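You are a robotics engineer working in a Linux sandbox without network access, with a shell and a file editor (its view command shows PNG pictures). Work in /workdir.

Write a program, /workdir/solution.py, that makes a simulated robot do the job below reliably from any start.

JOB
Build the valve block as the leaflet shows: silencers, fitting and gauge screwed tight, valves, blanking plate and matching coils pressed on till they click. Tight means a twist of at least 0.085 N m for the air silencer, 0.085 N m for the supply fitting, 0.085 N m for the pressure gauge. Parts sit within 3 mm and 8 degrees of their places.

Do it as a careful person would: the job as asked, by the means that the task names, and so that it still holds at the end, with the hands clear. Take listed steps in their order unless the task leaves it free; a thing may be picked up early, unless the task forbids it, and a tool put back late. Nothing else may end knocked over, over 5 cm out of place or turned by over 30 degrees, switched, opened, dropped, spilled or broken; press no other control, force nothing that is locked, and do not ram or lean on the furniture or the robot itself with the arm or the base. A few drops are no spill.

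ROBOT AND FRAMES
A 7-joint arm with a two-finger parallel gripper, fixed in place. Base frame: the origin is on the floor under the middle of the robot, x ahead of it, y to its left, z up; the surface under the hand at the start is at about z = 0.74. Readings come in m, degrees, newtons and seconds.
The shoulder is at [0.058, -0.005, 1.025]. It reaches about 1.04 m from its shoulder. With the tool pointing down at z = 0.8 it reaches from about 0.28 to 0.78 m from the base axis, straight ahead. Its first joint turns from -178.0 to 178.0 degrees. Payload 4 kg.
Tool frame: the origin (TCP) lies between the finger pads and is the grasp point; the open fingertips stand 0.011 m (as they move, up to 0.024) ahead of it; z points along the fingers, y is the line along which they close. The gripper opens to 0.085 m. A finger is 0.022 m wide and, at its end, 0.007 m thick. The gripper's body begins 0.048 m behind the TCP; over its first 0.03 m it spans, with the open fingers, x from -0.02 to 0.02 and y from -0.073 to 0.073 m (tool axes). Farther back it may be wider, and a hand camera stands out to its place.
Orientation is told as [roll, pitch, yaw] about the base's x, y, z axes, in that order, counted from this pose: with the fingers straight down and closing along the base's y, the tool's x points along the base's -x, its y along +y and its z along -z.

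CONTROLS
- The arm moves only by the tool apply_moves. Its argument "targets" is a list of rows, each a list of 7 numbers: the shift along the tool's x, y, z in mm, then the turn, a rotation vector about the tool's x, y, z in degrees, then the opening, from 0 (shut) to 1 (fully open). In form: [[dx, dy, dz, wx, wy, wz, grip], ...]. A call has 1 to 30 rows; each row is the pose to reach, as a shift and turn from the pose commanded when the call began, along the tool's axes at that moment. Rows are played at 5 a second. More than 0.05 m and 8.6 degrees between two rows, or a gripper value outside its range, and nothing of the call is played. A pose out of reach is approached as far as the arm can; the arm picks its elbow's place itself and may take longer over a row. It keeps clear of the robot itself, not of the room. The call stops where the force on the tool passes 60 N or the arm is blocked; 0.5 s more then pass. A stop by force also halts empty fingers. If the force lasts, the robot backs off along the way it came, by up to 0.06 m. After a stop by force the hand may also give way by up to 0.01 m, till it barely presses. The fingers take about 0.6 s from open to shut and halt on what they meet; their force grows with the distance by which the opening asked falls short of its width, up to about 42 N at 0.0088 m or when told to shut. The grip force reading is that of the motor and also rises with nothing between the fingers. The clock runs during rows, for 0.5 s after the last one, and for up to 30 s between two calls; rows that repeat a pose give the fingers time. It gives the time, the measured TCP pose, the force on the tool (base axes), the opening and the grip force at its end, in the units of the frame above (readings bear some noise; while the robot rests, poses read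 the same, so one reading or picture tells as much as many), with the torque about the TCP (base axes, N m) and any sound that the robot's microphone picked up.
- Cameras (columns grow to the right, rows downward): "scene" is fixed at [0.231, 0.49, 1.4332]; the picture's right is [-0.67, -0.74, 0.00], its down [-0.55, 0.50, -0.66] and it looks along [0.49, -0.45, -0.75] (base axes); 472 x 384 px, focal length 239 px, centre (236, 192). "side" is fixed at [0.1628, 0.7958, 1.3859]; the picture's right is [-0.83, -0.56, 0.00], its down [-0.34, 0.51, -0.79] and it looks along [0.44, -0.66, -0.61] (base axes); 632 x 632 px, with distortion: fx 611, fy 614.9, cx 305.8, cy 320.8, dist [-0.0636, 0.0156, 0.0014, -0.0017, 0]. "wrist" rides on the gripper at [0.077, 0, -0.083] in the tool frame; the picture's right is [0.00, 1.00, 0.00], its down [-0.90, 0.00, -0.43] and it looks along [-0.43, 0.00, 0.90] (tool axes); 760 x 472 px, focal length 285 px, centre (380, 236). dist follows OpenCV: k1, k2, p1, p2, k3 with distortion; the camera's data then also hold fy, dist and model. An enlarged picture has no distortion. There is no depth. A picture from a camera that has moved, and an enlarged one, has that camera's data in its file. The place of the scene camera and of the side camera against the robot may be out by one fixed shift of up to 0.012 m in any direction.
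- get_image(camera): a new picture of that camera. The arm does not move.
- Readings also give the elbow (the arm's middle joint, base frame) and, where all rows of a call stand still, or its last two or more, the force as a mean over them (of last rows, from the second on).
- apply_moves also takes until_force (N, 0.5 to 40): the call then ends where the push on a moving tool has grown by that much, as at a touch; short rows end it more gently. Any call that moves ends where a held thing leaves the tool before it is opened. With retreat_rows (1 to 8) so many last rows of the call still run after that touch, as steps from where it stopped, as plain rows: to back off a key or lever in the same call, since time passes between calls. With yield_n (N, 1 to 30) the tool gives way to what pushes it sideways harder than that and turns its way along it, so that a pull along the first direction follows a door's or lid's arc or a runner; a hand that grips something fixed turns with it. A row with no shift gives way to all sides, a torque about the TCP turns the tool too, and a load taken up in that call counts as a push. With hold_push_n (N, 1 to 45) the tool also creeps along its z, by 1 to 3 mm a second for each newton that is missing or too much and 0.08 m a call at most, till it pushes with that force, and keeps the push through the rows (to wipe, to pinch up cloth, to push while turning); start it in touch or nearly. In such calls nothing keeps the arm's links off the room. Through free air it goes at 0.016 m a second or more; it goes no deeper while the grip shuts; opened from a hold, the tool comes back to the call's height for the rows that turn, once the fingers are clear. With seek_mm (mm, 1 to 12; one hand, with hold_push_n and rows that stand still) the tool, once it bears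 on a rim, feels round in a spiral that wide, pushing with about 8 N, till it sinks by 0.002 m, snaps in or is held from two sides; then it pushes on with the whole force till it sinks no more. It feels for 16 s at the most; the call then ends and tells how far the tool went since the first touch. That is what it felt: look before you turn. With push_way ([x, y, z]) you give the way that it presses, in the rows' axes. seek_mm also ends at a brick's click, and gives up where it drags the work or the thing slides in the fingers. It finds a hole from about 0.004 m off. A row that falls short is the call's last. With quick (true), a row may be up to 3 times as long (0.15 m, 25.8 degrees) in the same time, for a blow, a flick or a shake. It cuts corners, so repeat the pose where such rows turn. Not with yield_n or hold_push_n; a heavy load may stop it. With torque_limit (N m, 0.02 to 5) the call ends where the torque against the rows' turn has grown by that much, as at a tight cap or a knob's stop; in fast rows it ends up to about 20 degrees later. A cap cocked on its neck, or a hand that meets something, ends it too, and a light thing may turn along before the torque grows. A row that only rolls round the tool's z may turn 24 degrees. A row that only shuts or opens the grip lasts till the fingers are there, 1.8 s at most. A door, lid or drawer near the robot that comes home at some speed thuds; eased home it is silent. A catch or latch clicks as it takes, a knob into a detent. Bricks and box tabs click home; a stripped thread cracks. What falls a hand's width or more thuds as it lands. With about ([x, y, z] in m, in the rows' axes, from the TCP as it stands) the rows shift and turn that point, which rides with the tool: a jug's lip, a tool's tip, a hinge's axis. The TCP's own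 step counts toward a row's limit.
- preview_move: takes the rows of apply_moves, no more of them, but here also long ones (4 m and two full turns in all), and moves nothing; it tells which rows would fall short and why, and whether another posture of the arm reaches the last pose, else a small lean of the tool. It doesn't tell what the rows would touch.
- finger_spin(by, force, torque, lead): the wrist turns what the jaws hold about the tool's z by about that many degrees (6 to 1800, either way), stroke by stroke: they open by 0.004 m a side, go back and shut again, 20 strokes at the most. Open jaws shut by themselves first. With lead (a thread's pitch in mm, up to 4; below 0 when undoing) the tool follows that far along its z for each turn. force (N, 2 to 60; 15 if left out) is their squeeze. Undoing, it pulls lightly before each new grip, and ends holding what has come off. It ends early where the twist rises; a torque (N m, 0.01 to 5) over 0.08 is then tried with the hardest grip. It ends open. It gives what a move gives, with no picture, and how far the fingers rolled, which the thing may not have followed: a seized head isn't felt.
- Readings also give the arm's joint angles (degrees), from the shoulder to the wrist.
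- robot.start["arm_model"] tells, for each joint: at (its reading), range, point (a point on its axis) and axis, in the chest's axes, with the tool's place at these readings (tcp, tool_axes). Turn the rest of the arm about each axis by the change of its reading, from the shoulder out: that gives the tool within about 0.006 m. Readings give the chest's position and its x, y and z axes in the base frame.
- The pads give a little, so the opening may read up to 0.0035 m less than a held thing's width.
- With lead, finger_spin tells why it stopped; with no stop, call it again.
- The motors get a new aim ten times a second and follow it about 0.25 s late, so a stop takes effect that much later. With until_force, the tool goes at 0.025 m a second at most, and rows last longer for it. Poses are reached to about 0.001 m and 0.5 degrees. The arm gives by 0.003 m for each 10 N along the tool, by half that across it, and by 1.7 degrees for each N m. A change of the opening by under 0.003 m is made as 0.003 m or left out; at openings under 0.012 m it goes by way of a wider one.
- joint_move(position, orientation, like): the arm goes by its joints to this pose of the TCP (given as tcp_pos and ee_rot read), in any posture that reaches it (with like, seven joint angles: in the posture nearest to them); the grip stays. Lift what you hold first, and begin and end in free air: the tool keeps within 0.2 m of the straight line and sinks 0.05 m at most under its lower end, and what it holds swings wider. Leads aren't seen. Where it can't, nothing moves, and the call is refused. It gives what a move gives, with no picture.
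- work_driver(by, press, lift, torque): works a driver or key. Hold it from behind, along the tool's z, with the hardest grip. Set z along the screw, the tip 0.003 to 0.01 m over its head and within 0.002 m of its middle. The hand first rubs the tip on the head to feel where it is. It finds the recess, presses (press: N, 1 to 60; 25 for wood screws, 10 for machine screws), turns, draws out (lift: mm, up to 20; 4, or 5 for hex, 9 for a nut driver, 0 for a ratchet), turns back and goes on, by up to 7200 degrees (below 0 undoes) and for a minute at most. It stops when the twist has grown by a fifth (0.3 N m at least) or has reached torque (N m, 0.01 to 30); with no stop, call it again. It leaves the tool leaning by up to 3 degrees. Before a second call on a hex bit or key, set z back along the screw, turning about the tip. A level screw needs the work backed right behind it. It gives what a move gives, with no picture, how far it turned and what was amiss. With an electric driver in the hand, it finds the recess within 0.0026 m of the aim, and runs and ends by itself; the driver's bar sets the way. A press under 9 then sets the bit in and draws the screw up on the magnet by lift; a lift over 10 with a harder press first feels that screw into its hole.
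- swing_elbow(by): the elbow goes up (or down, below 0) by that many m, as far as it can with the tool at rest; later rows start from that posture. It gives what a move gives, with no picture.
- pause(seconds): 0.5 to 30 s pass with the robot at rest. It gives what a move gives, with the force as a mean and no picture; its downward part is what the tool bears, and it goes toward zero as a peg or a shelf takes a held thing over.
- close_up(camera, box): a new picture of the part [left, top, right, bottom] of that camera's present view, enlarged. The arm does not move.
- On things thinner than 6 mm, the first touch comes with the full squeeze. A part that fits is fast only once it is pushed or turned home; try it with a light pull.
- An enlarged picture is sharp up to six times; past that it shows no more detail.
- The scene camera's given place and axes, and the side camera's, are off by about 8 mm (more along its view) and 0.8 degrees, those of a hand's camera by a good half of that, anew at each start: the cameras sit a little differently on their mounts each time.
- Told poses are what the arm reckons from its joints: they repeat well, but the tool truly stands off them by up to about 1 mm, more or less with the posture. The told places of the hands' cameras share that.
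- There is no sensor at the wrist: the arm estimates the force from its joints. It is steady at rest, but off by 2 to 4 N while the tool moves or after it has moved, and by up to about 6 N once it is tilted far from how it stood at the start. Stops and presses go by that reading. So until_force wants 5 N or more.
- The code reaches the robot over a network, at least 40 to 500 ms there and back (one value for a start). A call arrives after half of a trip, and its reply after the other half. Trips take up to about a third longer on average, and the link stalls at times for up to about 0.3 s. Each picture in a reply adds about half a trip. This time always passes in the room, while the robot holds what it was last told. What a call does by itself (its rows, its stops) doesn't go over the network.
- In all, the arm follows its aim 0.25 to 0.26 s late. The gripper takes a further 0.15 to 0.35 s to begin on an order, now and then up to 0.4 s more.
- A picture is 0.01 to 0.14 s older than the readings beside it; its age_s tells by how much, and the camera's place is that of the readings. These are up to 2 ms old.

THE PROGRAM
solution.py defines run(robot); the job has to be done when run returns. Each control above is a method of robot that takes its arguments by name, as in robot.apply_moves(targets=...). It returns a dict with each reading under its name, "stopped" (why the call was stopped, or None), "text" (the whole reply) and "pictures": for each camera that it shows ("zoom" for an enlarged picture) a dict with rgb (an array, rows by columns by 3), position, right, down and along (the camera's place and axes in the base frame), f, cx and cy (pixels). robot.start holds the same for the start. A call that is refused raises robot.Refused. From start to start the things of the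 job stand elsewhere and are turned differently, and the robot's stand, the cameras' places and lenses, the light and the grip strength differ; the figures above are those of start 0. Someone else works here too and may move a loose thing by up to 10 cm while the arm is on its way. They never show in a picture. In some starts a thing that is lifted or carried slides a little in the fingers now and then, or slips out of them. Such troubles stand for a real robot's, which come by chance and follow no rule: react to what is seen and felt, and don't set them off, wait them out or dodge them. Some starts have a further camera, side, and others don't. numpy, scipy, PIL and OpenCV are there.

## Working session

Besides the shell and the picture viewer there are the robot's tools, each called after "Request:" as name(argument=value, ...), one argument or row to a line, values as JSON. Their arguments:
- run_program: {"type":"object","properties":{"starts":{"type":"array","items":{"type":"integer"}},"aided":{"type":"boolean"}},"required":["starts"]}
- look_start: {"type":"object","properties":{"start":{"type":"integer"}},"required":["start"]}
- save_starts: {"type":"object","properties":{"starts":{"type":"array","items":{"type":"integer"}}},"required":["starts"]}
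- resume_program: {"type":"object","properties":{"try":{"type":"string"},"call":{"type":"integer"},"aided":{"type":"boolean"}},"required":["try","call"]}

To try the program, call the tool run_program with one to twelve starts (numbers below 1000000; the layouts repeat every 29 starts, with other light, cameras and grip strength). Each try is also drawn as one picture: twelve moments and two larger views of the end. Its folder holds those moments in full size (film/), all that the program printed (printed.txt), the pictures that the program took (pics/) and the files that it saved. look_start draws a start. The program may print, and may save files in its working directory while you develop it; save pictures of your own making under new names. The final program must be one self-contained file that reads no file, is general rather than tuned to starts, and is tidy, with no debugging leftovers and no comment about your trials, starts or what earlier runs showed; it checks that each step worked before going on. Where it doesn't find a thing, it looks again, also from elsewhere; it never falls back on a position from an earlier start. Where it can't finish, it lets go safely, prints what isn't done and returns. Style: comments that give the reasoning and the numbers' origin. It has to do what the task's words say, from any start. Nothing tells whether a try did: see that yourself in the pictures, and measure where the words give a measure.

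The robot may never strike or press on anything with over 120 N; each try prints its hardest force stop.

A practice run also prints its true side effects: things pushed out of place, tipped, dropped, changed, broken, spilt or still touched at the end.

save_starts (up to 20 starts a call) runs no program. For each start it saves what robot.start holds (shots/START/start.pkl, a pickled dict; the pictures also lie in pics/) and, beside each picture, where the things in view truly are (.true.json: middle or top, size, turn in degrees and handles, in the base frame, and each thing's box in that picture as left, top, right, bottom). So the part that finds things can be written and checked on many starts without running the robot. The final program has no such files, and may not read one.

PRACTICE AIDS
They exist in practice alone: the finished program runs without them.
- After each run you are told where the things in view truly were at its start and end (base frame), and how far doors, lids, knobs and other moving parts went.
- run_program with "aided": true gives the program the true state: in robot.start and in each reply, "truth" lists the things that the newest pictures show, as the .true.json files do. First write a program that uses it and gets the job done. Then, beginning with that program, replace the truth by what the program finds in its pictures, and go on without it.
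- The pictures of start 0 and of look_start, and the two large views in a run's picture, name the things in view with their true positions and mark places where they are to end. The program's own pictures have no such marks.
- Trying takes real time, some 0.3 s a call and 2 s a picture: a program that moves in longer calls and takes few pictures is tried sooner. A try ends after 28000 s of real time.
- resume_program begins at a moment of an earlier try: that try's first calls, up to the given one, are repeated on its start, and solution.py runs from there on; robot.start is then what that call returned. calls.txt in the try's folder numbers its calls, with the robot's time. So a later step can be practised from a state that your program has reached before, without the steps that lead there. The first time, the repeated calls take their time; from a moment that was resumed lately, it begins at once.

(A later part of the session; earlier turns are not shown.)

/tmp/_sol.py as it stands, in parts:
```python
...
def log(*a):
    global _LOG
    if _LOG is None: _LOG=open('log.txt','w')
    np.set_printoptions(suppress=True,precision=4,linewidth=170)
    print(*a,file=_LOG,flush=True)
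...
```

Request:
run_program(
  starts=[26,14,0],
)

```text
start 26: the program ran to its end; ended at 1572 s after 626 calls; force stops 0; side effects: none; picture: runs/012_start26/film.png
truly, at the start (base frame, m): valve manifold middle [0.636, 0.12, 0.756], turned -90.0 degrees; air silencer middle [0.694, 0.382, 0.748], turned 5.0 degrees; air silencer middle [0.621, 0.48, 0.748], turned -154.0 degrees; supply fitting middle [0.659, 0.282, 0.749], turned 170.0 degrees; pressure gauge middle [0.538, 0.251, 0.76], turned -47.0 degrees; blue valve middle [0.51, -0.029, 0.75], turned 107.0 degrees; red valve middle [0.508, -0.322, 0.75], turned 55.0 degrees; yellow valve middle [0.508, 0.122, 0.75], turned -157.0 degrees; blanking plate middle [0.757, -0.167, 0.752], turned 7.0 degrees; blue solenoid coil middle [0.673, -0.283, 0.753], turned 33.0 degrees; red solenoid coil middle [0.514, -0.191, 0.753], turned 146.0 degrees; yellow solenoid coil middle [0.508, -0.125, 0.753], turned -120.0 degrees; valve holder middle [0.628, -0.145, 0.747], turned -90.0 degrees
truly, at the end (base frame, m): valve manifold middle [0.632, 0.122, 0.756], turned -94.0 degrees; air silencer middle [0.616, 0.233, 0.785], turned 29.0 degrees; air silencer middle [0.668, 0.229, 0.785], turned 31.0 degrees; supply fitting middle [0.612, 0.183, 0.782], turned -4.0 degrees; pressure gauge middle [0.662, 0.18, 0.79], turned 56.0 degrees; blue valve middle [0.635, 0.135, 0.797], turned -94.0 degrees; red valve middle [0.632, 0.095, 0.797], turned -94.0 degrees; yellow valve middle [0.508, 0.122, 0.75], turned -157.0 degrees; blanking plate middle [0.757, -0.167, 0.752], turned 7.0 degrees; blue solenoid coil middle [0.673, -0.283, 0.753], turned 33.0 degrees; red solenoid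 coil middle [0.514, -0.191, 0.753], turned 146.0 degrees; yellow solenoid coil middle [0.508, -0.125, 0.753], turned -120.0 degrees; fitting holder middle [0.594, 0.357, 0.747], turned -89.0 degrees; valve block leaflet middle [0.817, 0.12, 0.873], turned -90.0 degrees
Trying again: the blue valve has slid too far in the fingers.
Trying again: the manifold is not as it was.
Trying again: the red valve is not as it was.
Trying again: out of reach.
Trying again: out of reach.
Trying again: out of reach.
Trying again: out of reach.
Trying again: out of reach.
Trying again: out of reach.
Trying again: out of reach.
Trying again: out of reach.
Trying again: out of reach.
Trying again: out of reach.
Trying again: out of reach.
Trying again: out of reach.
Trying again: out of reach.
Trying again: out of reach.
Giving up: the yellow valve could not be fitted.
Not done: yellow valve, plate, blue coil, red coil, yellow coil

start 14: the program ran to its end; ended at 991 s after 408 calls; force stops 0; side effects: none; picture: runs/012_start14/film.png
truly, at the start (base frame, m): valve manifold middle [0.586, 0.02, 0.756], turned -90.0 degrees; air silencer middle [0.47, 0.154, 0.748], turned 146.0 degrees; air silencer middle [0.423, 0.273, 0.748], turned 148.0 degrees; supply fitting middle [0.392, -0.001, 0.749], turned 96.0 degrees; pressure gauge middle [0.67, 0.31, 0.76], turned 161.0 degrees; blue valve middle [0.469, -0.41, 0.75], turned 119.0 degrees; red valve middle [0.69, -0.359, 0.75], turned 176.0 degrees; yellow valve middle [0.49, -0.179, 0.75], turned 134.0 degrees; blanking plate middle [0.463, 0.035, 0.752], turned -45.0 degrees; blue solenoid coil middle [0.428, -0.089, 0.753], turned -62.0 degrees; red solenoid coil middle [0.445, -0.324, 0.753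], turned -32.0 degrees; yellow solenoid coil middle [0.494, -0.314, 0.753], turned -110.0 degrees; fitting holder middle [0.543, 0.26, 0.747], turned -90.0 degrees; valve block leaflet middle [0.761, 0.048, 0.873], turned -88.0 degrees
truly, at the end (base frame, m): valve manifold middle [0.586, 0.02, 0.756], turned -90.0 degrees; air silencer middle [0.561, 0.13, 0.785], turned 6.0 degrees; air silencer middle [0.613, 0.13, 0.785], turned 6.0 degrees; supply fitting middle [0.562, 0.08, 0.782], turned 120.0 degrees; pressure gauge middle [0.751, 0.286, 0.76], turned -91.0 degrees; blue valve middle [0.469, -0.41, 0.75], turned 119.0 degrees; red valve middle [0.69, -0.359, 0.75], turned 176.0 degrees; yellow valve middle [0.49, -0.179, 0.75], turned 134.0 degrees; blanking plate middle [0.463, 0.035, 0.752], turned -45.0 degrees; blue solenoid coil middle [0.428, -0.089, 0.753], turned -62.0 degrees; red solenoid coil middle [0.445, -0.324, 0.753], turned -32.0 degrees; yellow solenoid coil middle [0.494, -0.314, 0.753], turned -110.0 degrees; fitting holder middle [0.543, 0.26, 0.747], turned -90.0 degrees; valve block leaflet middle [0.761, 0.048, 0.873], turned -88.0 degrees
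Trying again: the fitting slipped out of the fingers.
Trying again: the gauge is not as it was.
Trying again: there is no room to take the gauge.
Trying again: there is no room to take the gauge.
Trying again: there is no room to take the gauge.
Trying again: there is no room to take the gauge.
Trying again: there is no room to take the gauge.
Trying again: there is no room to take the gauge.
Trying again: there is no room to take the gauge.
Trying again: there is no room to take the gauge.
Trying again: there is no room to take the gauge.
Trying again: there is no room to take the gauge.
Trying again: there is no room to take the gauge.
Trying again: there is no room to take the gauge.
Trying again: there is no room to take the gauge.
Giving up: the gauge could not be fitted.
Not done: gauge, blue valve, red valve, yellow valve, plate, blue coil, red coil, yellow coil

start 0: the program ran to its end; ended at 1980 s after 797 calls; force stops 0; side effects: none; picture: runs/012_start0/film.png
truly, at the start (base frame, m): valve manifold middle [0.631, 0.19, 0.756], turned 46.0 degrees; air silencer middle [0.612, 0.355, 0.748], turned -112.0 degrees; air silencer middle [0.648, 0.559, 0.748], turned 143.0 degrees; supply fitting middle [0.548, 0.348, 0.749], turned 96.0 degrees; pressure gauge middle [0.566, 0.559, 0.76], turned -76.0 degrees; blue valve middle [0.743, -0.219, 0.75], turned -105.0 degrees; red valve middle [0.625, -0.168, 0.751], turned -139.0 degrees; yellow valve middle [0.862, -0.08, 0.75], turned 175.0 degrees; blanking plate middle [0.678, -0.022, 0.759], turned -90.0 degrees; blue solenoid coil middle [0.563, -0.062, 0.753], turned -53.0 degrees; red solenoid coil middle [0.536, 0.024, 0.753], turned 11.0 degrees; yellow solenoid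 coil middle [0.593, 0.022, 0.753], turned 118.0 degrees; red module box middle [0.493, -0.485, 0.753], turned -88.0 degrees; blue module box middle [0.393, -0.485, 0.753], turned -92.0 degrees; label feeder middle [0.664, -0.56, 0.777], turned -90.0 degrees; yellow module box middle [0.493, -0.615, 0.753], turned -94.0 degrees
truly, at the end (base frame, m): valve manifold middle [0.603, 0.174, 0.756], turned 44.0 degrees; air silencer middle [0.506, 0.117, 0.785], turned 101.0 degrees; air silencer middle [0.542, 0.08, 0.785], turned 104.0 degrees; supply fitting middle [0.578, 0.115, 0.782], turned 105.0 degrees; pressure gauge middle [0.543, 0.15, 0.79], turned 122.0 degrees; blue valve middle [0.593, 0.166, 0.797], turned 44.0 degrees; red valve middle [0.622, 0.194, 0.796], turned 44.0 degrees; yellow valve middle [0.65, 0.221, 0.797], turned 44.0 degrees; blanking plate middle [0.679, 0.25, 0.776], turned -136.0 degrees; blue solenoid coil middle [0.563, -0.062, 0.753], turned -53.0 degrees; red solenoid coil middle [0.536, 0.024, 0.753], turned 11.0 degrees; yellow solenoid coil middle [0.593, 0.022, 0.753], turned 118.0 degrees; valve block leaflet middle [0.867, 0.22, 0.873], turned -90.0 degrees; valve holder middle [0.677, -0.045, 0.747], turned -90.0 degrees; fitting holder middle [0.642, 0.459, 0.747], turned -90.0 degrees
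Trying again: joint_move was refused: it found no way there; nothing moved.
Trying again: the manifold is not as it was.
Trying again: no free way for the arm.
While setting down: no free way for the arm.
Trying again: the plate did not go into its place.
Trying again: stopped on the way: None.
While setting down: stopped on the way: None.
While setting down: no free way for the arm.
Trying again: there is no room to take the plate.
Trying again: there is no room to take the plate.
Trying again: there is no room to take the plate.
Trying again: there is no room to take the plate.
Trying again: there is no room to take the plate.
Trying again: there is no room to take the plate.
Trying again: there is no room to take the plate.
Trying again: there is no room to take the plate.
Trying again: there is no room to take the plate.
Trying again: there is no room to take the plate.
Trying again: there is no room to take the plate.
Trying again: there is no room to take the plate.
Giving up: the plate could not be fitted.
Not done: plate, blue coil, red coil, yellow coil
```

```bash
cd /workdir; cat > lg.sh <<'E'
#!/bin/bash
# lg.sh run : high-level log
grep -v -E "^  #[0-9]+ (picture|t=[0-9.]+ (joint_move|apply_moves))|^[a-z 12]+ \[(\(|\])" runs/$1/log.txt | sed -E 's/ q=\[[^]]*\]//; s/\{.by.: ([0-9]+)[^}]*\}/\1/; s/the twist at the wrist rose to the torque asked for/TIGHT/; s/ gf=[0-9.]+//; s/fingers rolled/rolled/; s/ +/ /g' | cut -c1-${2:-200}
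E
./lg.sh 012_start0 | head -150; tail -1 runs/012_start0/log.txt | cut -c1-100; grep -o "real=[0-9]*" runs/012_start0/log.txt | tail -1
```

```text
calibrated [-0.85 4. -2.03 0.14 -0.19 -0.03] [0.84, 0.34, 0.84, 0.85, 0.7]
== checkpoint 57 silencer 1
== at silencer 1 [0.6124 0.3536 0.7482] 94
== move silencer 1 -> fitting holder cost 1.4 lean 60 w 0.016 [0.6132 0.4287 0.747 ]
pre-grasp silencer 1 0.99 1.0 [-0.3 1.5 -0. 0. 0. -0.2]
hold silencer 1 0.98 0.55 [-0.2 0.8 -0.9] [0.6 0.4 1. ]
block fitting holder 0.99 0.8 [-1.1 -1.2 -0.2 -0. 0. 0.1]
lowered silencer 1 fitting holder 1.1
== checkpoint 77 silencer 1
== move silencer 1 -> manifold cost 0.4 lean 0 w 0.016 [0.5343 0.1293 0.7634]
pre-grasp silencer 1 1.0 0.81 [ 0.6 -0. 0. 0. 0. -0.3]
hold silencer 1 0.95 0.62 [ 0.2 0.9 -0.1] [0.6 1.5 0. ]
block manifold 1.0 0.21 [ 0. -0.5 0. -0. 0. 0. ]
lowered silencer 1 manifold 4.2
 #96 t=267.5 finger_spin 1440 p=[0.5345, 0.1303, 0.8126] r=[-0.5, 1.0, -4.8] F=[1.5, 0.5, -0.9] w=24.0 rolled: 920.0 | strokes: 6
 #97 t=292.9 finger_spin 360 p=[0.5349, 0.1293, 0.8122] r=[1.0, 0.9, 81.0] F=[-0.9, -0.7, 0.3] w=22.7 rolled: 144.0 | strokes: 3 | stopped: TIGHT
 #98 t=304.8 finger_spin 360 p=[0.5346, 0.1294, 0.8123] r=[0.7, 0.8, 71.2] F=[0.9, -0.4, -0.3] w=24.0 rolled: 2.0 | strokes: 2 | stopped: TIGHT
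screwed silencer 1 2 2.5
sits silencer 1 1 0.93 0.28 [-0.3 0.8 0. 0. -0. 0.1] 0.96 0.99 [-0.2 -0.1 1. ] 0.2
== checkpoint 100 silencer 2
== at silencer 2 [0.6485 0.5566 0.7482] 94
== move silencer 2 -> None cost 1.6 lean 120 w 0.016 [0.5724 0.2517 0.7499]
pre-grasp silencer 2 0.99 1.0 [ 0.6 -0.1 -0. -0. -0. -0. ]
hold silencer 2 0.97 0.64 [0.7 0.8 0.9] [ 0.1 -0. -0.2]
lowered silencer 2 None -0.2
== checkpoint 124 silencer 2
== at silencer 2 [0.5616 0.2687 0.7483] 94
== move silencer 2 -> fitting holder cost 1.3 lean 52 w 0.016 [0.6132 0.4287 0.747 ]
pre-grasp silencer 2 0.99 1.0 [ 0.1 0.8 0. 0. -0. -0.1]
hold silencer 2 0.93 0.57 [ 0.1 0.8 -0.9] [0.5 0.9 0.7]
block fitting holder 0.89 0.7 [-1. -1.6 -0.2 -0. 0. 0.1]
lowered silencer 2 fitting holder 1.1
== checkpoint 146 silencer 2
== move silencer 2 -> manifold cost 0.4 lean 0 w 0.016 [0.5716 0.093 0.7635]
pre-grasp silencer 2 1.0 0.88 [ 0.5 -0.1 0. -0. -0. -0.9]
hold silencer 2 0.99 0.53 [0.5 0.4 0.2] [0.2 1. 0. ]
block manifold 1.0 0.17 [ 0.4 -0.4 0. -0. 0. 0.1]
lowered silencer 2 manifold 4.3
 #164 t=489.1 finger_spin 1440 p=[0.5724, 0.0932, 0.8126] r=[-0.2, 0.1, -13.9] F=[-0.4, -1.1, 0.0] w=24.0 rolled: 960.0 | strokes: 6
 #165 t=513.9 finger_spin 360 p=[0.572, 0.0933, 0.8125] r=[0.1, 0.1, 104.9] F=[1.4, -1.9, -1.3] w=22.7 rolled: 95.0 | strokes: 3 | stopped: TIGHT
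 #166 t=525.7 finger_spin 360 p=[0.5719, 0.0936, 0.8127] r=[0.0, 0.1, 95.9] F=[3.8, -0.5, -0.6] w=24.0 rolled: 2.0 | strokes: 2 | stopped: TIGHT
screwed silencer 2 2 2.5
sits silencer 2 1 0.78 0.26 [-0.3 0.1 -0. 0. -0. 0.2] 1.0 1.0 [ 0. -0.1 0.9] 0.3
== checkpoint 168 fitting
== at fitting [0.5474 0.3471 0.7488] 90
== move fitting -> None cost 0.8 lean 90 w 0.02 [0.5709 0.2942 0.7491]
pre-grasp fitting 0.85 1.0 [ 0.3 -0.5 -0. -0. -0. -0.2]
hold fitting 0.9 1.0 [ 1.1 0.8 -1.1] [0. 1.7 0.6]
lowered fitting None 1.1
== checkpoint 189 fitting
== at fitting [0.5629 0.3075 0.749 ] 90
== move fitting -> fitting holder cost 2.2 lean 52 w 0.02 [0.6132 0.4287 0.747 ]
pre-grasp fitting 0.9 1.0 [ 0.2 1.1 -0. 0. 0. 0.5]
hold fitting 0.97 0.61 [-1.2 0.9 2.6] [0.4 0.4 0.5]
block fitting holder 0.98 0.68 [-0.9 -2. -0.2 -0. 0. 0.2]
lowered fitting fitting holder 0.8
== checkpoint 210 fitting
== move fitting -> manifold cost 1.0 lean 0 w 0.018000000000000002 [0.6064 0.1289 0.7635]
pre-grasp fitting 0.86 0.89 [ 1.1 0.3 0. -0. -0. -0.2]
hold fitting 0.93 0.75 [ 0.5 1. -0.3] [ 0.4 0. -0. ]
block manifold 0.99 0.25 [ 0.6 -1.1 0.1 -0. 0. 0.1]
lowered fitting manifold 4.7
 #229 t=706.5 finger_spin 1440 p=[0.6066, 0.1293, 0.803] r=[-0.1, 0.4, -4.5] F=[3.6, -1.6, -1.1] w=27.5 rolled: 950.0 | strokes: 6
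 #230 t=731.4 finger_spin 360 p=[0.6073, 0.1285, 0.8033] r=[0.6, -0.1, 107.3] F=[2.0, -0.1, 1.2] w=27.5 rolled: 114.0 | strokes: 3 | stopped: TIGHT
 #231 t=742.9 finger_spin 360 p=[0.6072, 0.1287, 0.8035] r=[0.5, -0.2, 105.3] F=[2.0, -0.4, -0.4] w=28.0 rolled: 3.0 | strokes: 2 | stopped: TIGHT
screwed fitting 2 2.9
sits fitting 1 0.87 0.25 [-0.4 -0.1 0. 0. -0. 0.2] 0.98 1.0 [-0. -0. 0.9] 0.7
== checkpoint 233 gauge
== at gauge [0.5668 0.5576 0.7599] 90
== move gauge -> None cost 0.9 lean 105 w 0.04 [0.575 0.2872 0.76 ]
pre-grasp gauge 0.98 1.0 [ 0.9 0.5 -0.1 -0.1 -0. 0.1]
hold gauge 0.97 0.91 [0.9 1. 1.2] [-0. -0.3 0.1]
lowered gauge None -0.2
== checkpoint 258 gauge
== at gauge [0.5609 0.308 0.7595] 90
== move gauge -> fitting holder cost 1.0 lean 45 w 0.04 [0.6132 0.4287 0.747 ]
pre-grasp gauge 0.97 1.0 [ 0.3 0.6 0.2 -0. -0. 0. ]
hold gauge 1.0 0.95 [-0.1 0.7 0.4] [ 0.7 -0.2 0.7]
block fitting holder 1.0 0.54 [-1.7 0.1 -0.1 -0. 0. 0.2]
lowered gauge fitting holder -0.8
== checkpoint 280 gauge
== move gauge -> manifold cost 0.2 lean 0 w 0.04 [0.5706 0.1637 0.7634]
pre-grasp gauge 1.0 1.0 [-0.2 0. -0.2 -0.1 -0.1 -0.2]
hold gauge 0.98 0.9 [-0.9 0.8 1.5] [1. 0.7 0. ]
block manifold 0.99 0.47 [-0.5 -0.3 0.1 0. -0. 0.2]
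lowered gauge manifold 4.0
 #297 t=932.7 finger_spin 1440 p=[0.5719, 0.1633, 0.8248] r=[0.5, -0.1, 5.7] F=[2.3, 0.4, 0.1] w=57.9 rolled: 820.0 | strokes: 6
 #298 t=972.0 finger_spin 360 p=[0.5713, 0.1645, 0.8247] r=[-1.3, -0.7, 163.6] F=[1.1, 1.5, -0.5] w=58.4 rolled: 251.0 | strokes: 4 | stopped: TIGHT
 #299 t=984.5 finger_spin 360 p=[0.5709, 0.1653, 0.8255] r=[-1.3, -0.8, 158.8] F=[2.9, -1.1, -0.7] w=59.2 rolled: 2.0 | strokes: 2 | stopped: TIGHT
screwed gauge 2 1.8
sits gauge 1 0.61 0.22 [ 0.7 -1. 0. -0. 0. -0.1] 1.0 1.0 [-0.8 1.1 -0.2] 1.5
== checkpoint 301 blue valve
== at blue valve [ 0.7432 -0.2202 0.7495] 90
== move blue valve -> None cost 1.8 lean 105 w 0.076 [ 0.5951 -0.2702 0.75 ]
pre-grasp blue valve 0.96 1.0 [1. 0. 0.1 0.1 0.1 0.1]
hold blue valve 1.0 0.93 [0.4 1. 0. ] [0.3 0.7 0.1]
lowered blue valve None 0.2
== checkpoint 324 blue valve
== at blue valve [ 0.5632 -0.2702 0.7495] 90
== move blue valve -> valve holder cost 2.7 lean 45 w 0.076 [ 0.6781 -0.1155 0.7469]
pre-grasp blue valve 0.97 1.0 [-1.3 -0.4 -0.5 0. 0.1 0. ]
REFUSED joint_move {'position': [0.6020051284414162, -0.21579826464755153, 0.8504552585225176], 'orientation': [24.064931008071163, 13.194411007656633, -142.0501093753135], 'like': [-34.12238343304352
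TROUBLE joint_move was refused: it found no way there; nothing moved
hold blue valve 0.98 0.87 [0.2 0.8 1. ] [-0.7 -0.7 0.2]
block valve holder 0.97 0.2 [-1. -0.7 -0.1 -0. -0. -0.1]
lowered blue valve valve holder 8.4
hold blue valve 0.99 0.89 [ 0.1 0.1 -0.1] [-0. -0.1 -0.1]
block valve holder 0.93 0.22 [-1.2 -1.1 -0.1 -0. 0. -0. ]
lowered blue valve valve holder 8.6
lowered blue valve valve holder 8.6
felt 0.4 [-0.8 5.8]
== checkpoint 357 blue valve
== at blue valve [0.6768 0.0248 0.7788] 0
== move blue valve -> manifold cost 0.8 lean 0 w 0.02 [0.6206 0.1807 0.7635]
pre-grasp blue valve 0.99 0.99 [-0.3 -0.6 -0.1 -0. 0.1 -0. ]
hold blue valve 0.96 0.88 [-0. 1.1 0.5] [ 0.9 0.2 -0.5]
block manifold 0.19 0.63 [ 2.1 -1. 0. 0. -0. -0.2]
block found again manifold [0.92, 0.89, 0.45, 0.49] (np.float64(0.0024739346129201627), np.float64(0.04791770861612588))
TROUBLE the manifold is not as it was
hold blue valve 0.96 0.88 [-0.3 0.1 0.3] [-0.5 -0.6 0.4]
block valve holder 0.9 0.63 [-1.1 0.8 0. 0. -0. -0. ]
lowered blue valve valve holder -0.4
== checkpoint 395 blue valve
== at blue valve [ 0.6786 -0.1154 0.7787] 0
== move blue valve -> manifold cost 0.7 lean 0 w 0.02 [0.6214 0.179 0.7635]
pre-grasp blue valve 0.98 0.99 [-0.8 -0.2 -0. -0. 0.1 0. ]
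hold blue valve 0.91 0.88 [-0.1 1.1 -0.1] [ 0.8 -0.1 -0.2]
block manifold 0.79 0.63 [ 0.7 1.1 0.1 -0. 0. -0. ]
lowered blue valve manifold 6.9
pressed blue valve -0.5 [-6.1 -2.9 15.4] 1
sits blue valve 1 0.79 0.6 [ 0.6 1.1 0.2 -0. 0. -0. ] 0.97 0.93 [ 0.8 -0.5 -0.7] 1.0
== checkpoint 420 red valve
== at red valve [ 0.626 -0.1683 0.7494] 90
== move red valve -> valve holder cost 2.9 lean 45 w 0.076 [ 0.6781 -0.1155 0.7469]
pre-grasp red valve 0.94 1.0 [-1. -1. -0.4 -0. 0.1 0.1]
hold red valve 0.93 0.92 [1.2 0.9 2.1] [-0.5 -0. -0.3]
block valve holder 0.98 0.49 [ 1.2 1.3 0.2 -0. 0. 0.2]
lowered red valve valve holder 0.1
== checkpoint 444 red valve
== move red valve -> manifold cost 0.9 lean 0 w 0.02 [0.6506 0.2063 0.7635]
pre-grasp red valve 1.0 1.0 [-1. -0.7 -0.2 0. -0. -0.4]
hold red valve 0.93 0.8 [-0.3 1. 0.6] [ 0.6 0.5 -0.2]
block manifold 0.85 0.45 [-1.1 0.7 -0.1 0. 0. -0.1]
lowered red valve manifold 7.9
pressed red valve 0.2 [-2.6 -2. 12.9] 1
sits red valve 1 0.82 0.44 [-1.1 0.5 -0. 0. -0. -0.1] 0.99 1.0 [ 0.3 -0.1 -0.6] 0.7
== checkpoint 466 yellow valve
== at yellow valve [ 0.8616 -0.0809 0.7493] 90
== move yellow valve -> valve holder cost 2.8 lean 52 w 0.076 [ 0.6781 -0.1155 0.7469]
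pre-grasp yellow valve 0.98 1.0 [ 0.3 1.4 0.3 -0.1 -0.1 -0.4]
TROUBLE there is no room to take the plate
real=1618
```

```bash
cd /workdir && ./lg.sh 012_start0 | sed -n 151,200p; grep -n -A14 "^block valve holder 0.93 0.22" runs/012_start0/log.txt | sed -E 's/ q=\[[^]]*\]//' | cut -c1-420; grep -B3 REFUSED runs/012_start0/log.txt | cut -c1-520
```

```text
TROUBLE no free way for the arm
hold yellow valve 0.97 0.9 [-1.2 1.1 0.8] [ 0.3 0.1 -0.2]
block valve holder 1.0 0.13 [-0.7 1.6 -0. 0. -0. 0.1]
lowered yellow valve valve holder -0.3
== checkpoint 490 yellow valve
== at yellow valve [ 0.6778 -0.1154 0.7782] 0
== move yellow valve -> manifold cost 0.9 lean 0 w 0.076 [0.6799 0.2336 0.7635]
pre-grasp yellow valve 0.97 0.76 [-0.7 1.2 0.3 -0. -0. -0.2]
hold yellow valve 0.95 0.86 [-0.3 1. 0.5] [-0.3 -0.3 0.2]
block manifold 0.96 0.1 [-0.4 2.2 0.1 0. -0. 0. ]
lowered yellow valve manifold 7.1
pressed yellow valve 3.5 [-5.2 -4.5 19.7] 0
hold yellow valve 0.92 0.85 [-0.2 0.1 0. ] [0.2 0.6 0.1]
block manifold 0.98 0.1 [-0.6 2. 0. 0. -0. -0. ]
lowered yellow valve manifold 7.1
pressed yellow valve 3.8 [-7.5 -1.3 17.7] 0
sits yellow valve 1 0.83 0.21 [-0.3 1.8 0.1 0. -0. 0.1] 0.97 1.0 [ 0.5 0.1 -0.3] 0.7
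== checkpoint 523 plate
== at plate [ 0.6769 -0.0227 0.7579] 0
== move plate -> manifold cost 1.5 lean 0 w 0.02 [0.7091 0.2609 0.7635]
pre-grasp plate 1.0 0.9 [-0.5 -1.3 -0.2 0. -0. -0. ]
hold plate 0.96 0.83 [-0.6 1. 0.6] [ 0.7 -0.6 0.1]
block manifold 0.72 0.15 [-1.3 0.7 0. 0. 0. 0. ]
lowered plate manifold -0.1
pressed plate -0.4 [-1.7 -1.9 12.8] 0
hold plate 0.98 0.83 [-0.4 0.1 0.7] [-0.1 -0.9 0.1]
block manifold 0.69 0.15 [-1.1 0.5 0. 0. 0. -0. ]
lowered plate manifold 6.1
pressed plate 5.9 [-3.5 -3.8 19.9] 0
lowered plate manifold 5.5
felt -1.4 [-0.8 1.4]
pressed plate -1.7 [-3.9 -3.7 10.6] 0
hold plate 0.98 0.83 [-0.4 0. 0.1] [-0.1 -2.7 0. ]
block manifold 0.61 0.15 [-0.9 0.5 0. -0. 0. 0. ]
lowered plate manifold 5.8
pressed plate 4.9 [-5.1 -5.8 18.8] 0
lowered plate manifold 4.9
felt -2.1 [-1.3 1.9]
pressed plate -2.5 [-5.6 -3.7 12.9] 0
TROUBLE the plate did not go into its place
hold plate 0.9 0.83 [ 0.4 -0.1 -1.6] [-0.3 -0.8 -0.2]
block valve holder 0.76 0.6 [-1.3 -0.5 -0. 0. -0. 0.1]
lowered plate valve holder -1.3
== checkpoint 581 plate
== at plate [0.6782 0.0221 0.7572] 0
== move plate -> manifold cost 1.4 lean 0 w 0.02 [0.7091 0.2609 0.7635]
pre-grasp plate 1.0 0.9 [-1.3 0.1 -0.1 -0. -0. 0. ]
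hold plate 0.98 0.82 [-0.3 1.1 0.2] [ 0.8 -0.7 -0.1]
block manifold 0.64 0.15 [-1. 0.7 0. 0. 0. 0. ]
lowered plate manifold -0.3
468:block valve holder 0.93 0.22 [-1.2 -1.1 -0.1 -0.   0.  -0. ]
469-  #351 t=1093.2 apply_moves 1  p=[0.6781, 0.01, 0.7902] r=[-0.9, -44.2, 89.9] F=[2.0, -0.6, -1.3] w=76.0 gf=41.5 err[ 0.3 -0.1  0.1] 
470-  #352 t=1094.8 apply_moves 1 {'until_force': 7} p=[0.6777, 0.0101, 0.7867] r=[-0.8, -44.1, 89.9] F=[1.3, -0.2, -0.3] w=76.0 gf=41.9 err[-0.1 -0.   9.1] stopped in row 1: the force on the tool changed by as much as was asked; the commanded pose now lies on the row's line, as far along as the tool got
471-lowered blue valve valve holder 8.6
472-  #353 t=1096.0 apply_moves 1  p=[0.6778, 0.0099, 0.7894] r=[-0.9, -44.1, 89.9] F=[1.1, -0.3, -2.6] w=76.0 gf=41.4 err[-0.  -0.2 -0.7] 
473-  #354 t=1097.6 apply_moves 1 {'until_force': 7} p=[0.6778, 0.0102, 0.7866] r=[-0.6, -44.3, 89.8] F=[1.1, -0.6, -0.5] w=76.0 gf=41.6 err[-0.   0.1  9. ] stopped in row 1: the force on the tool changed by as much as was asked; the commanded pose now lies on the row's line, as far along as the tool got
474-lowered blue valve valve holder 8.6
475-  #355 t=1106.0 apply_moves 3 {'hold_push_n': 10, 'seek_mm': 4, 'push_way': [0.6984152854310058, 0.007494579800911311, 0.7156534918170485]} p=[0.6772, 0.0157, 0.7784] r=[-0.6, -44.7, 90.6] F=[1.5, -2.8, 0.3] w=76.0 gf=41.5 err[-0.6  5.5 -8.2] the tool went since the first touch: [-0.0006, 0.0056, -0.0081] | stopped in row 3: it sank and bears again, or is held from two sides; the commanded pose is now the measure
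476-felt 0.4 [-0.8  5.8]
477-  #356 t=1108.1 apply_moves 4  p=[0.6772, 0.0157, 0.7784] r=[-0.6, -44.7, 90.6] F=[1.5, -2.4, -0.3] w=85.1 gf=0.1 err[0. 0. 0.] 
478-  #357 t=1109.5 apply_moves 2  p=[0.6764, -0.016, 0.8098] r=[-0.6, -44.7, 90.5] F=[2.1, -2.7, -1.7] w=85.1 gf=0.1 err[-0.7 -0.  -0.6] 
479-== checkpoint 357 blue valve
480-  #358 t=1110.8 joint_move   p=[0.6758, -0.016, 0.8392] r=[-0.6, -44.6, 90.5] F=[1.4, -0.8, -0.2] w=85.1 gf=0.2 err[-0.4  0.1 -0.3] 
481-  #359 t=1113.0 joint_move   p=[0.6597, 0.0334, 0.9108] r=[1.4, -18.0, 108.2] F=[0.5, -1.4, 0.7] w=85.1 gf=0.0 err[-0.2 -0.3 -0.4] 
482-  #360 t=1115.0 joint_move   p=[0.6441, 0.0833, 1.0129] r=[0.0, 8.0, 120.2] F=[1.5, -1.3, 0.4] w=85.1 gf=0.1 err[ 0.4 -0.1  0.1] 
  #337 t=1068.0 apply_moves 4  p=[0.5641, -0.2707, 0.76] r=[0.3, 45.3, -179.4] F=[-1.1, -1.9, -0.5] w=76.0 gf=41.9 err[-0.  -0.1  0.2] q=[-44, 52, -1, 117, 54, -37, -12] 
  #338 t=1069.6 apply_moves 3  p=[0.564, -0.2708, 0.7899] r=[0.3, 45.3, -179.4] F=[-0.3, -2.5, -1.1] w=76.0 gf=41.4 err[-0.1 -0.2  0.1] q=[-46, 47, -3, 117, 58, -34, -17] 
  #339 t=1071.7 joint_move   p=[0.5639, -0.272, 0.8509] r=[0.2, 45.1, -179.6] F=[-2.8, -0.9, -2.5] w=76.0 gf=42.1 err[-0.1 -0.7  0.5] q=[-50, 39, -9, 116, 70, -26, -31] 
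REFUSED joint_move {'position': [0.6020051284414162, -0.21579826464755153, 0.8504552585225176], 'orientation': [24.064931008071163, 13.194411007656633, -142.0501093753135], 'like': [-34.12238343304352, 37.15660140095243, -19.70222004512444, 104.86448974722049, 49.80215171199568, 17.847119922534983, 11.125015768182063]} it found no way there; nothing moved
```

```bash
cd /workdir && ./lg.sh 012_start26 170| grep -v -E "^== (check|at)|^pre-g" | head -95 | tail -75
```

```text
lowered silencer 2 fitting holder 2.2
== move silencer 2 -> manifold cost 0.2 lean 0 w 0.016 [0.6121 0.2291 0.7636]
hold silencer 2 0.98 0.6 [-0.2 0.5 -0.2] [ 0.4 -0.1 0. ]
block manifold 0.95 0.17 [-0.1 0.6 0. 0. -0. -0.1]
lowered silencer 2 manifold 4.8
 #157 t=464.4 finger_spin 1440 p=[0.6127, 0.2292, 0.8132] r=[0.8, -0.2, 19.4] F=[0.5, -0.2, 0.5] w=24.0 rolled: 970.0 | strokes: 6
 #158 t=489.4 finger_spin 360 p=[0.611, 0.2305, 0.8129] r=[-0.3, -0.7, 144.0] F=[0.3, -0.7, 0.7] w=23.5 rolled: 95.0 | strokes: 3 | stopped: TIGHT
 #159 t=501.1 finger_spin 360 p=[0.611, 0.2307, 0.813] r=[-0.5, -0.7, 136.1] F=[0.4, -0.8, 0.8] w=22.9 rolled: 2.0 | strokes: 2 | stopped: TIGHT
screwed silencer 2 2 3.1
sits silencer 2 1 0.99 0.15 [-0.3 0. 0. 0. 0. -0.1] 0.99 0.99 [ 0.1 -0. 1. ] 0.3
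== move fitting -> None cost 1.7 lean 90 w 0.02 [0.4821 0.3161 0.749 ]
hold fitting 0.94 0.9 [-0.2 0.4 -0.5] [ 0. 0.4 -0.4]
lowered fitting None 0.7
== move fitting -> fitting holder cost 2.1 lean 45 w 0.02 [0.5632 0.3291 0.7469]
hold fitting 0.97 0.66 [1.8 0.5 3.4] [-0.2 0. 0.2]
block fitting holder 0.99 0.71 [ 0.1 1.1 -0.1 -0. -0. -0. ]
lowered fitting fitting holder 0.4
== move fitting -> manifold cost 0.8 lean 0 w 0.018000000000000002 [0.6121 0.1791 0.7637]
hold fitting 0.92 0.67 [ 1. 0.5 -0.8] [ 0.1 -1.6 0. ]
block manifold 1.0 0.29 [ 0.2 -0.9 0. 0. -0. -0.2]
lowered fitting manifold 5.0
 #220 t=671.8 finger_spin 1440 p=[0.6117, 0.1789, 0.803] r=[0.9, -1.0, 0.2] F=[-0.3, -0.6, 1.3] w=27.5 rolled: 960.0 | strokes: 6
 #221 t=696.4 finger_spin 360 p=[0.6118, 0.1789, 0.8027] r=[-1.3, 0.0, 118.6] F=[-0.9, 0.1, 0.4] w=27.9 rolled: 113.0 | strokes: 3 | stopped: TIGHT
 #222 t=707.7 finger_spin 360 p=[0.6116, 0.1792, 0.8029] r=[-1.2, -0.2, 118.7] F=[0.1, -1.0, 0.4] w=27.9 rolled: 0.0 | strokes: 2 | stopped: TIGHT
screwed fitting 2 2.6
sits fitting 1 0.98 0.2 [-0.6 -0.1 -0.1 -0. -0. 0. ] 0.98 1.0 [-0.1 -0.1 0.9] 0.5
== move gauge -> fitting holder cost 1.0 lean 45 w 0.04 [0.5632 0.3891 0.7469]
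hold gauge 1.0 0.94 [-0.4 0.3 1.5] [0.4 1.8 0.4]
block fitting holder 1.0 0.7 [-1.3 0.7 -0.2 0. 0. -0. ]
lowered gauge fitting holder 6.6
hold gauge 1.0 0.94 [0. 0. 0.8] [0.1 1.1 0.1]
block fitting holder 1.0 0.67 [-1.4 0.7 -0.2 0. 0. -0. ]
lowered gauge fitting holder 6.2
lowered gauge fitting holder 6.1
felt -1.4 [ 4.2 -4.7]
== move gauge -> manifold cost 0.2 lean 0 w 0.04 [0.6621 0.1791 0.7637]
hold gauge 1.0 0.88 [0.2 0.1 0.5] [1.4 2.7 0. ]
block manifold 0.99 0.22 [-0.3 0.1 -0. -0. -0. -0. ]
lowered gauge manifold 3.7
 #274 t=863.0 finger_spin 1440 p=[0.6618, 0.1782, 0.8301] r=[3.1, 0.3, 19.7] F=[0.3, -0.3, 0.5] w=58.1 rolled: 790.0 | strokes: 5
 #275 t=906.0 finger_spin 360 p=[0.6625, 0.1787, 0.83] r=[1.3, -2.6, 86.7] F=[0.1, -1.4, 0.4] w=58.3 rolled: 322.0 | strokes: 4 | stopped: TIGHT
 #276 t=918.7 finger_spin 360 p=[0.6626, 0.1786, 0.8303] r=[1.5, -2.6, 80.8] F=[0.2, 0.0, 0.8] w=58.3 rolled: 2.0 | strokes: 2 | stopped: TIGHT
screwed gauge 2 7.5
sits gauge 1 0.24 0.17 [-1. 1.1 0. 0. -0. 0. ] 1.0 1.0 [ 0.5 -1. -0.7] 1.2
== move blue valve -> valve holder cost 2.8 lean 45 w 0.076 [ 0.6281 -0.0769 0.747 ]
hold blue valve 0.95 0.93 [-0.7 0.3 1.6] [-0.1 2.3 -0.1]
block valve holder 0.99 0.28 [ 0.5 -1.1 -0.1 -0. 0. 0. ]
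lowered blue valve valve holder 6.5
hold blue valve 0.84 0.94 [-0. 0. 0.2] [ 120.5 -0.9 -133.7]
block valve holder 0.98 0.29 [ 0.4 -0.8 -0.1 -0. 0. 0. ]
TROUBLE the blue valve has slid too far in the fingers
hold blue valve 0.87 0.95 [ 0.2 0.2 -0.4] [0.1 0.6 0.1]
block valve holder 0.98 0.29 [ 0.3 -1.2 -0.1 -0. 0. 0. ]
lowered blue valve valve holder 6.8
hold blue valve 0.87 0.95 [ 0. 0.1 -0.1] [0.2 0.2 0. ]
block valve holder 0.98 0.29 [ 0.6 -0.8 -0.1 -0. 0. 0. ]
lowered blue valve valve holder 6.6
lowered blue valve valve holder 6.8
felt -0.6 [-1.6 5.6]
== move blue valve -> manifold cost 0.7 lean 0 w 0.02 [0.6381 0.1321 0.7637]
hold blue valve 0.97 0.82 [ 0.2 0.6 -0.2] [0.4 0.3 0.1]
block manifold 0.16 0.62 [-0.8 0.8 0. -0. -0. -0.2]
block found again manifold [0.9, 0.9, 0.44, 0.13] (np.float64(0.004625052581972034), np.float64(0.07760269940907637))
TROUBLE the manifold is not as it was
hold blue valve 0.98 0.83 [-0. 0.1 0.3] [-0.1 -0.2 0. ]
block valve holder 0.79 0.79 [-1.4 0.6 -0.1 0. -0. 0.4]
lowered blue valve valve holder -0.3
== move blue valve -> manifold cost 0.6 lean 0 w 0.02 [0.6347 0.1337 0.7639]
hold blue valve 0.97 0.83 [-0.1 0.6 0.2] [ 0.3 0. -0.1]
block manifold 1.0 0.63 [-0.8 -0.2 -0.2 0. -0. 0. ]
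lowered blue valve manifold 7.2
pressed blue valve 0.0 [-5. -1.5 19.2] 1
sits blue valve 1 0.99 0.61 [-0.6 -0.3 -0.2 0. -0. 0. ] 0.97 0.93 [-0.3 -0.1 -0.5] 0.7
== move red valve -> valve holder cost 2.6 lean 45 w 0.076 [ 0.6281 -0.0769 0.747 ]
TROUBLE the red valve is not as it was
```

```bash
cd /workdir && ls && wc -l src/*.py
```

```text
base.py
build.py
cal008.pkl
cal14.npy
close008_0.pkl
close008_10.pkl
close008_12.pkl
close008_21.pkl
close008_3.pkl
close008_5.pkl
dev.py
ed.py
ex1.py
ex2.py
ex3.py
ex4.py
ex5.py
ex6.py
kin.py
lg.sh
lib.py
m1.py
m2.py
pics
runs
sheet.py
shots
show.py
solution.py
src
start0
t.py
t2.py
t3.py
t4.py
t5.py
t6.py
tab.py
v
world008_0.pkl
world008_10.pkl
world008_3.pkl
  337 src/10_geometry.py
  236 src/20_arm.py
  201 src/30_camera.py
  148 src/40_fit.py
  221 src/50_find.py
  188 src/60_scene.py
  253 src/70_plan.py
  182 src/80_hands.py
  137 src/90_job.py
 1903 total
```

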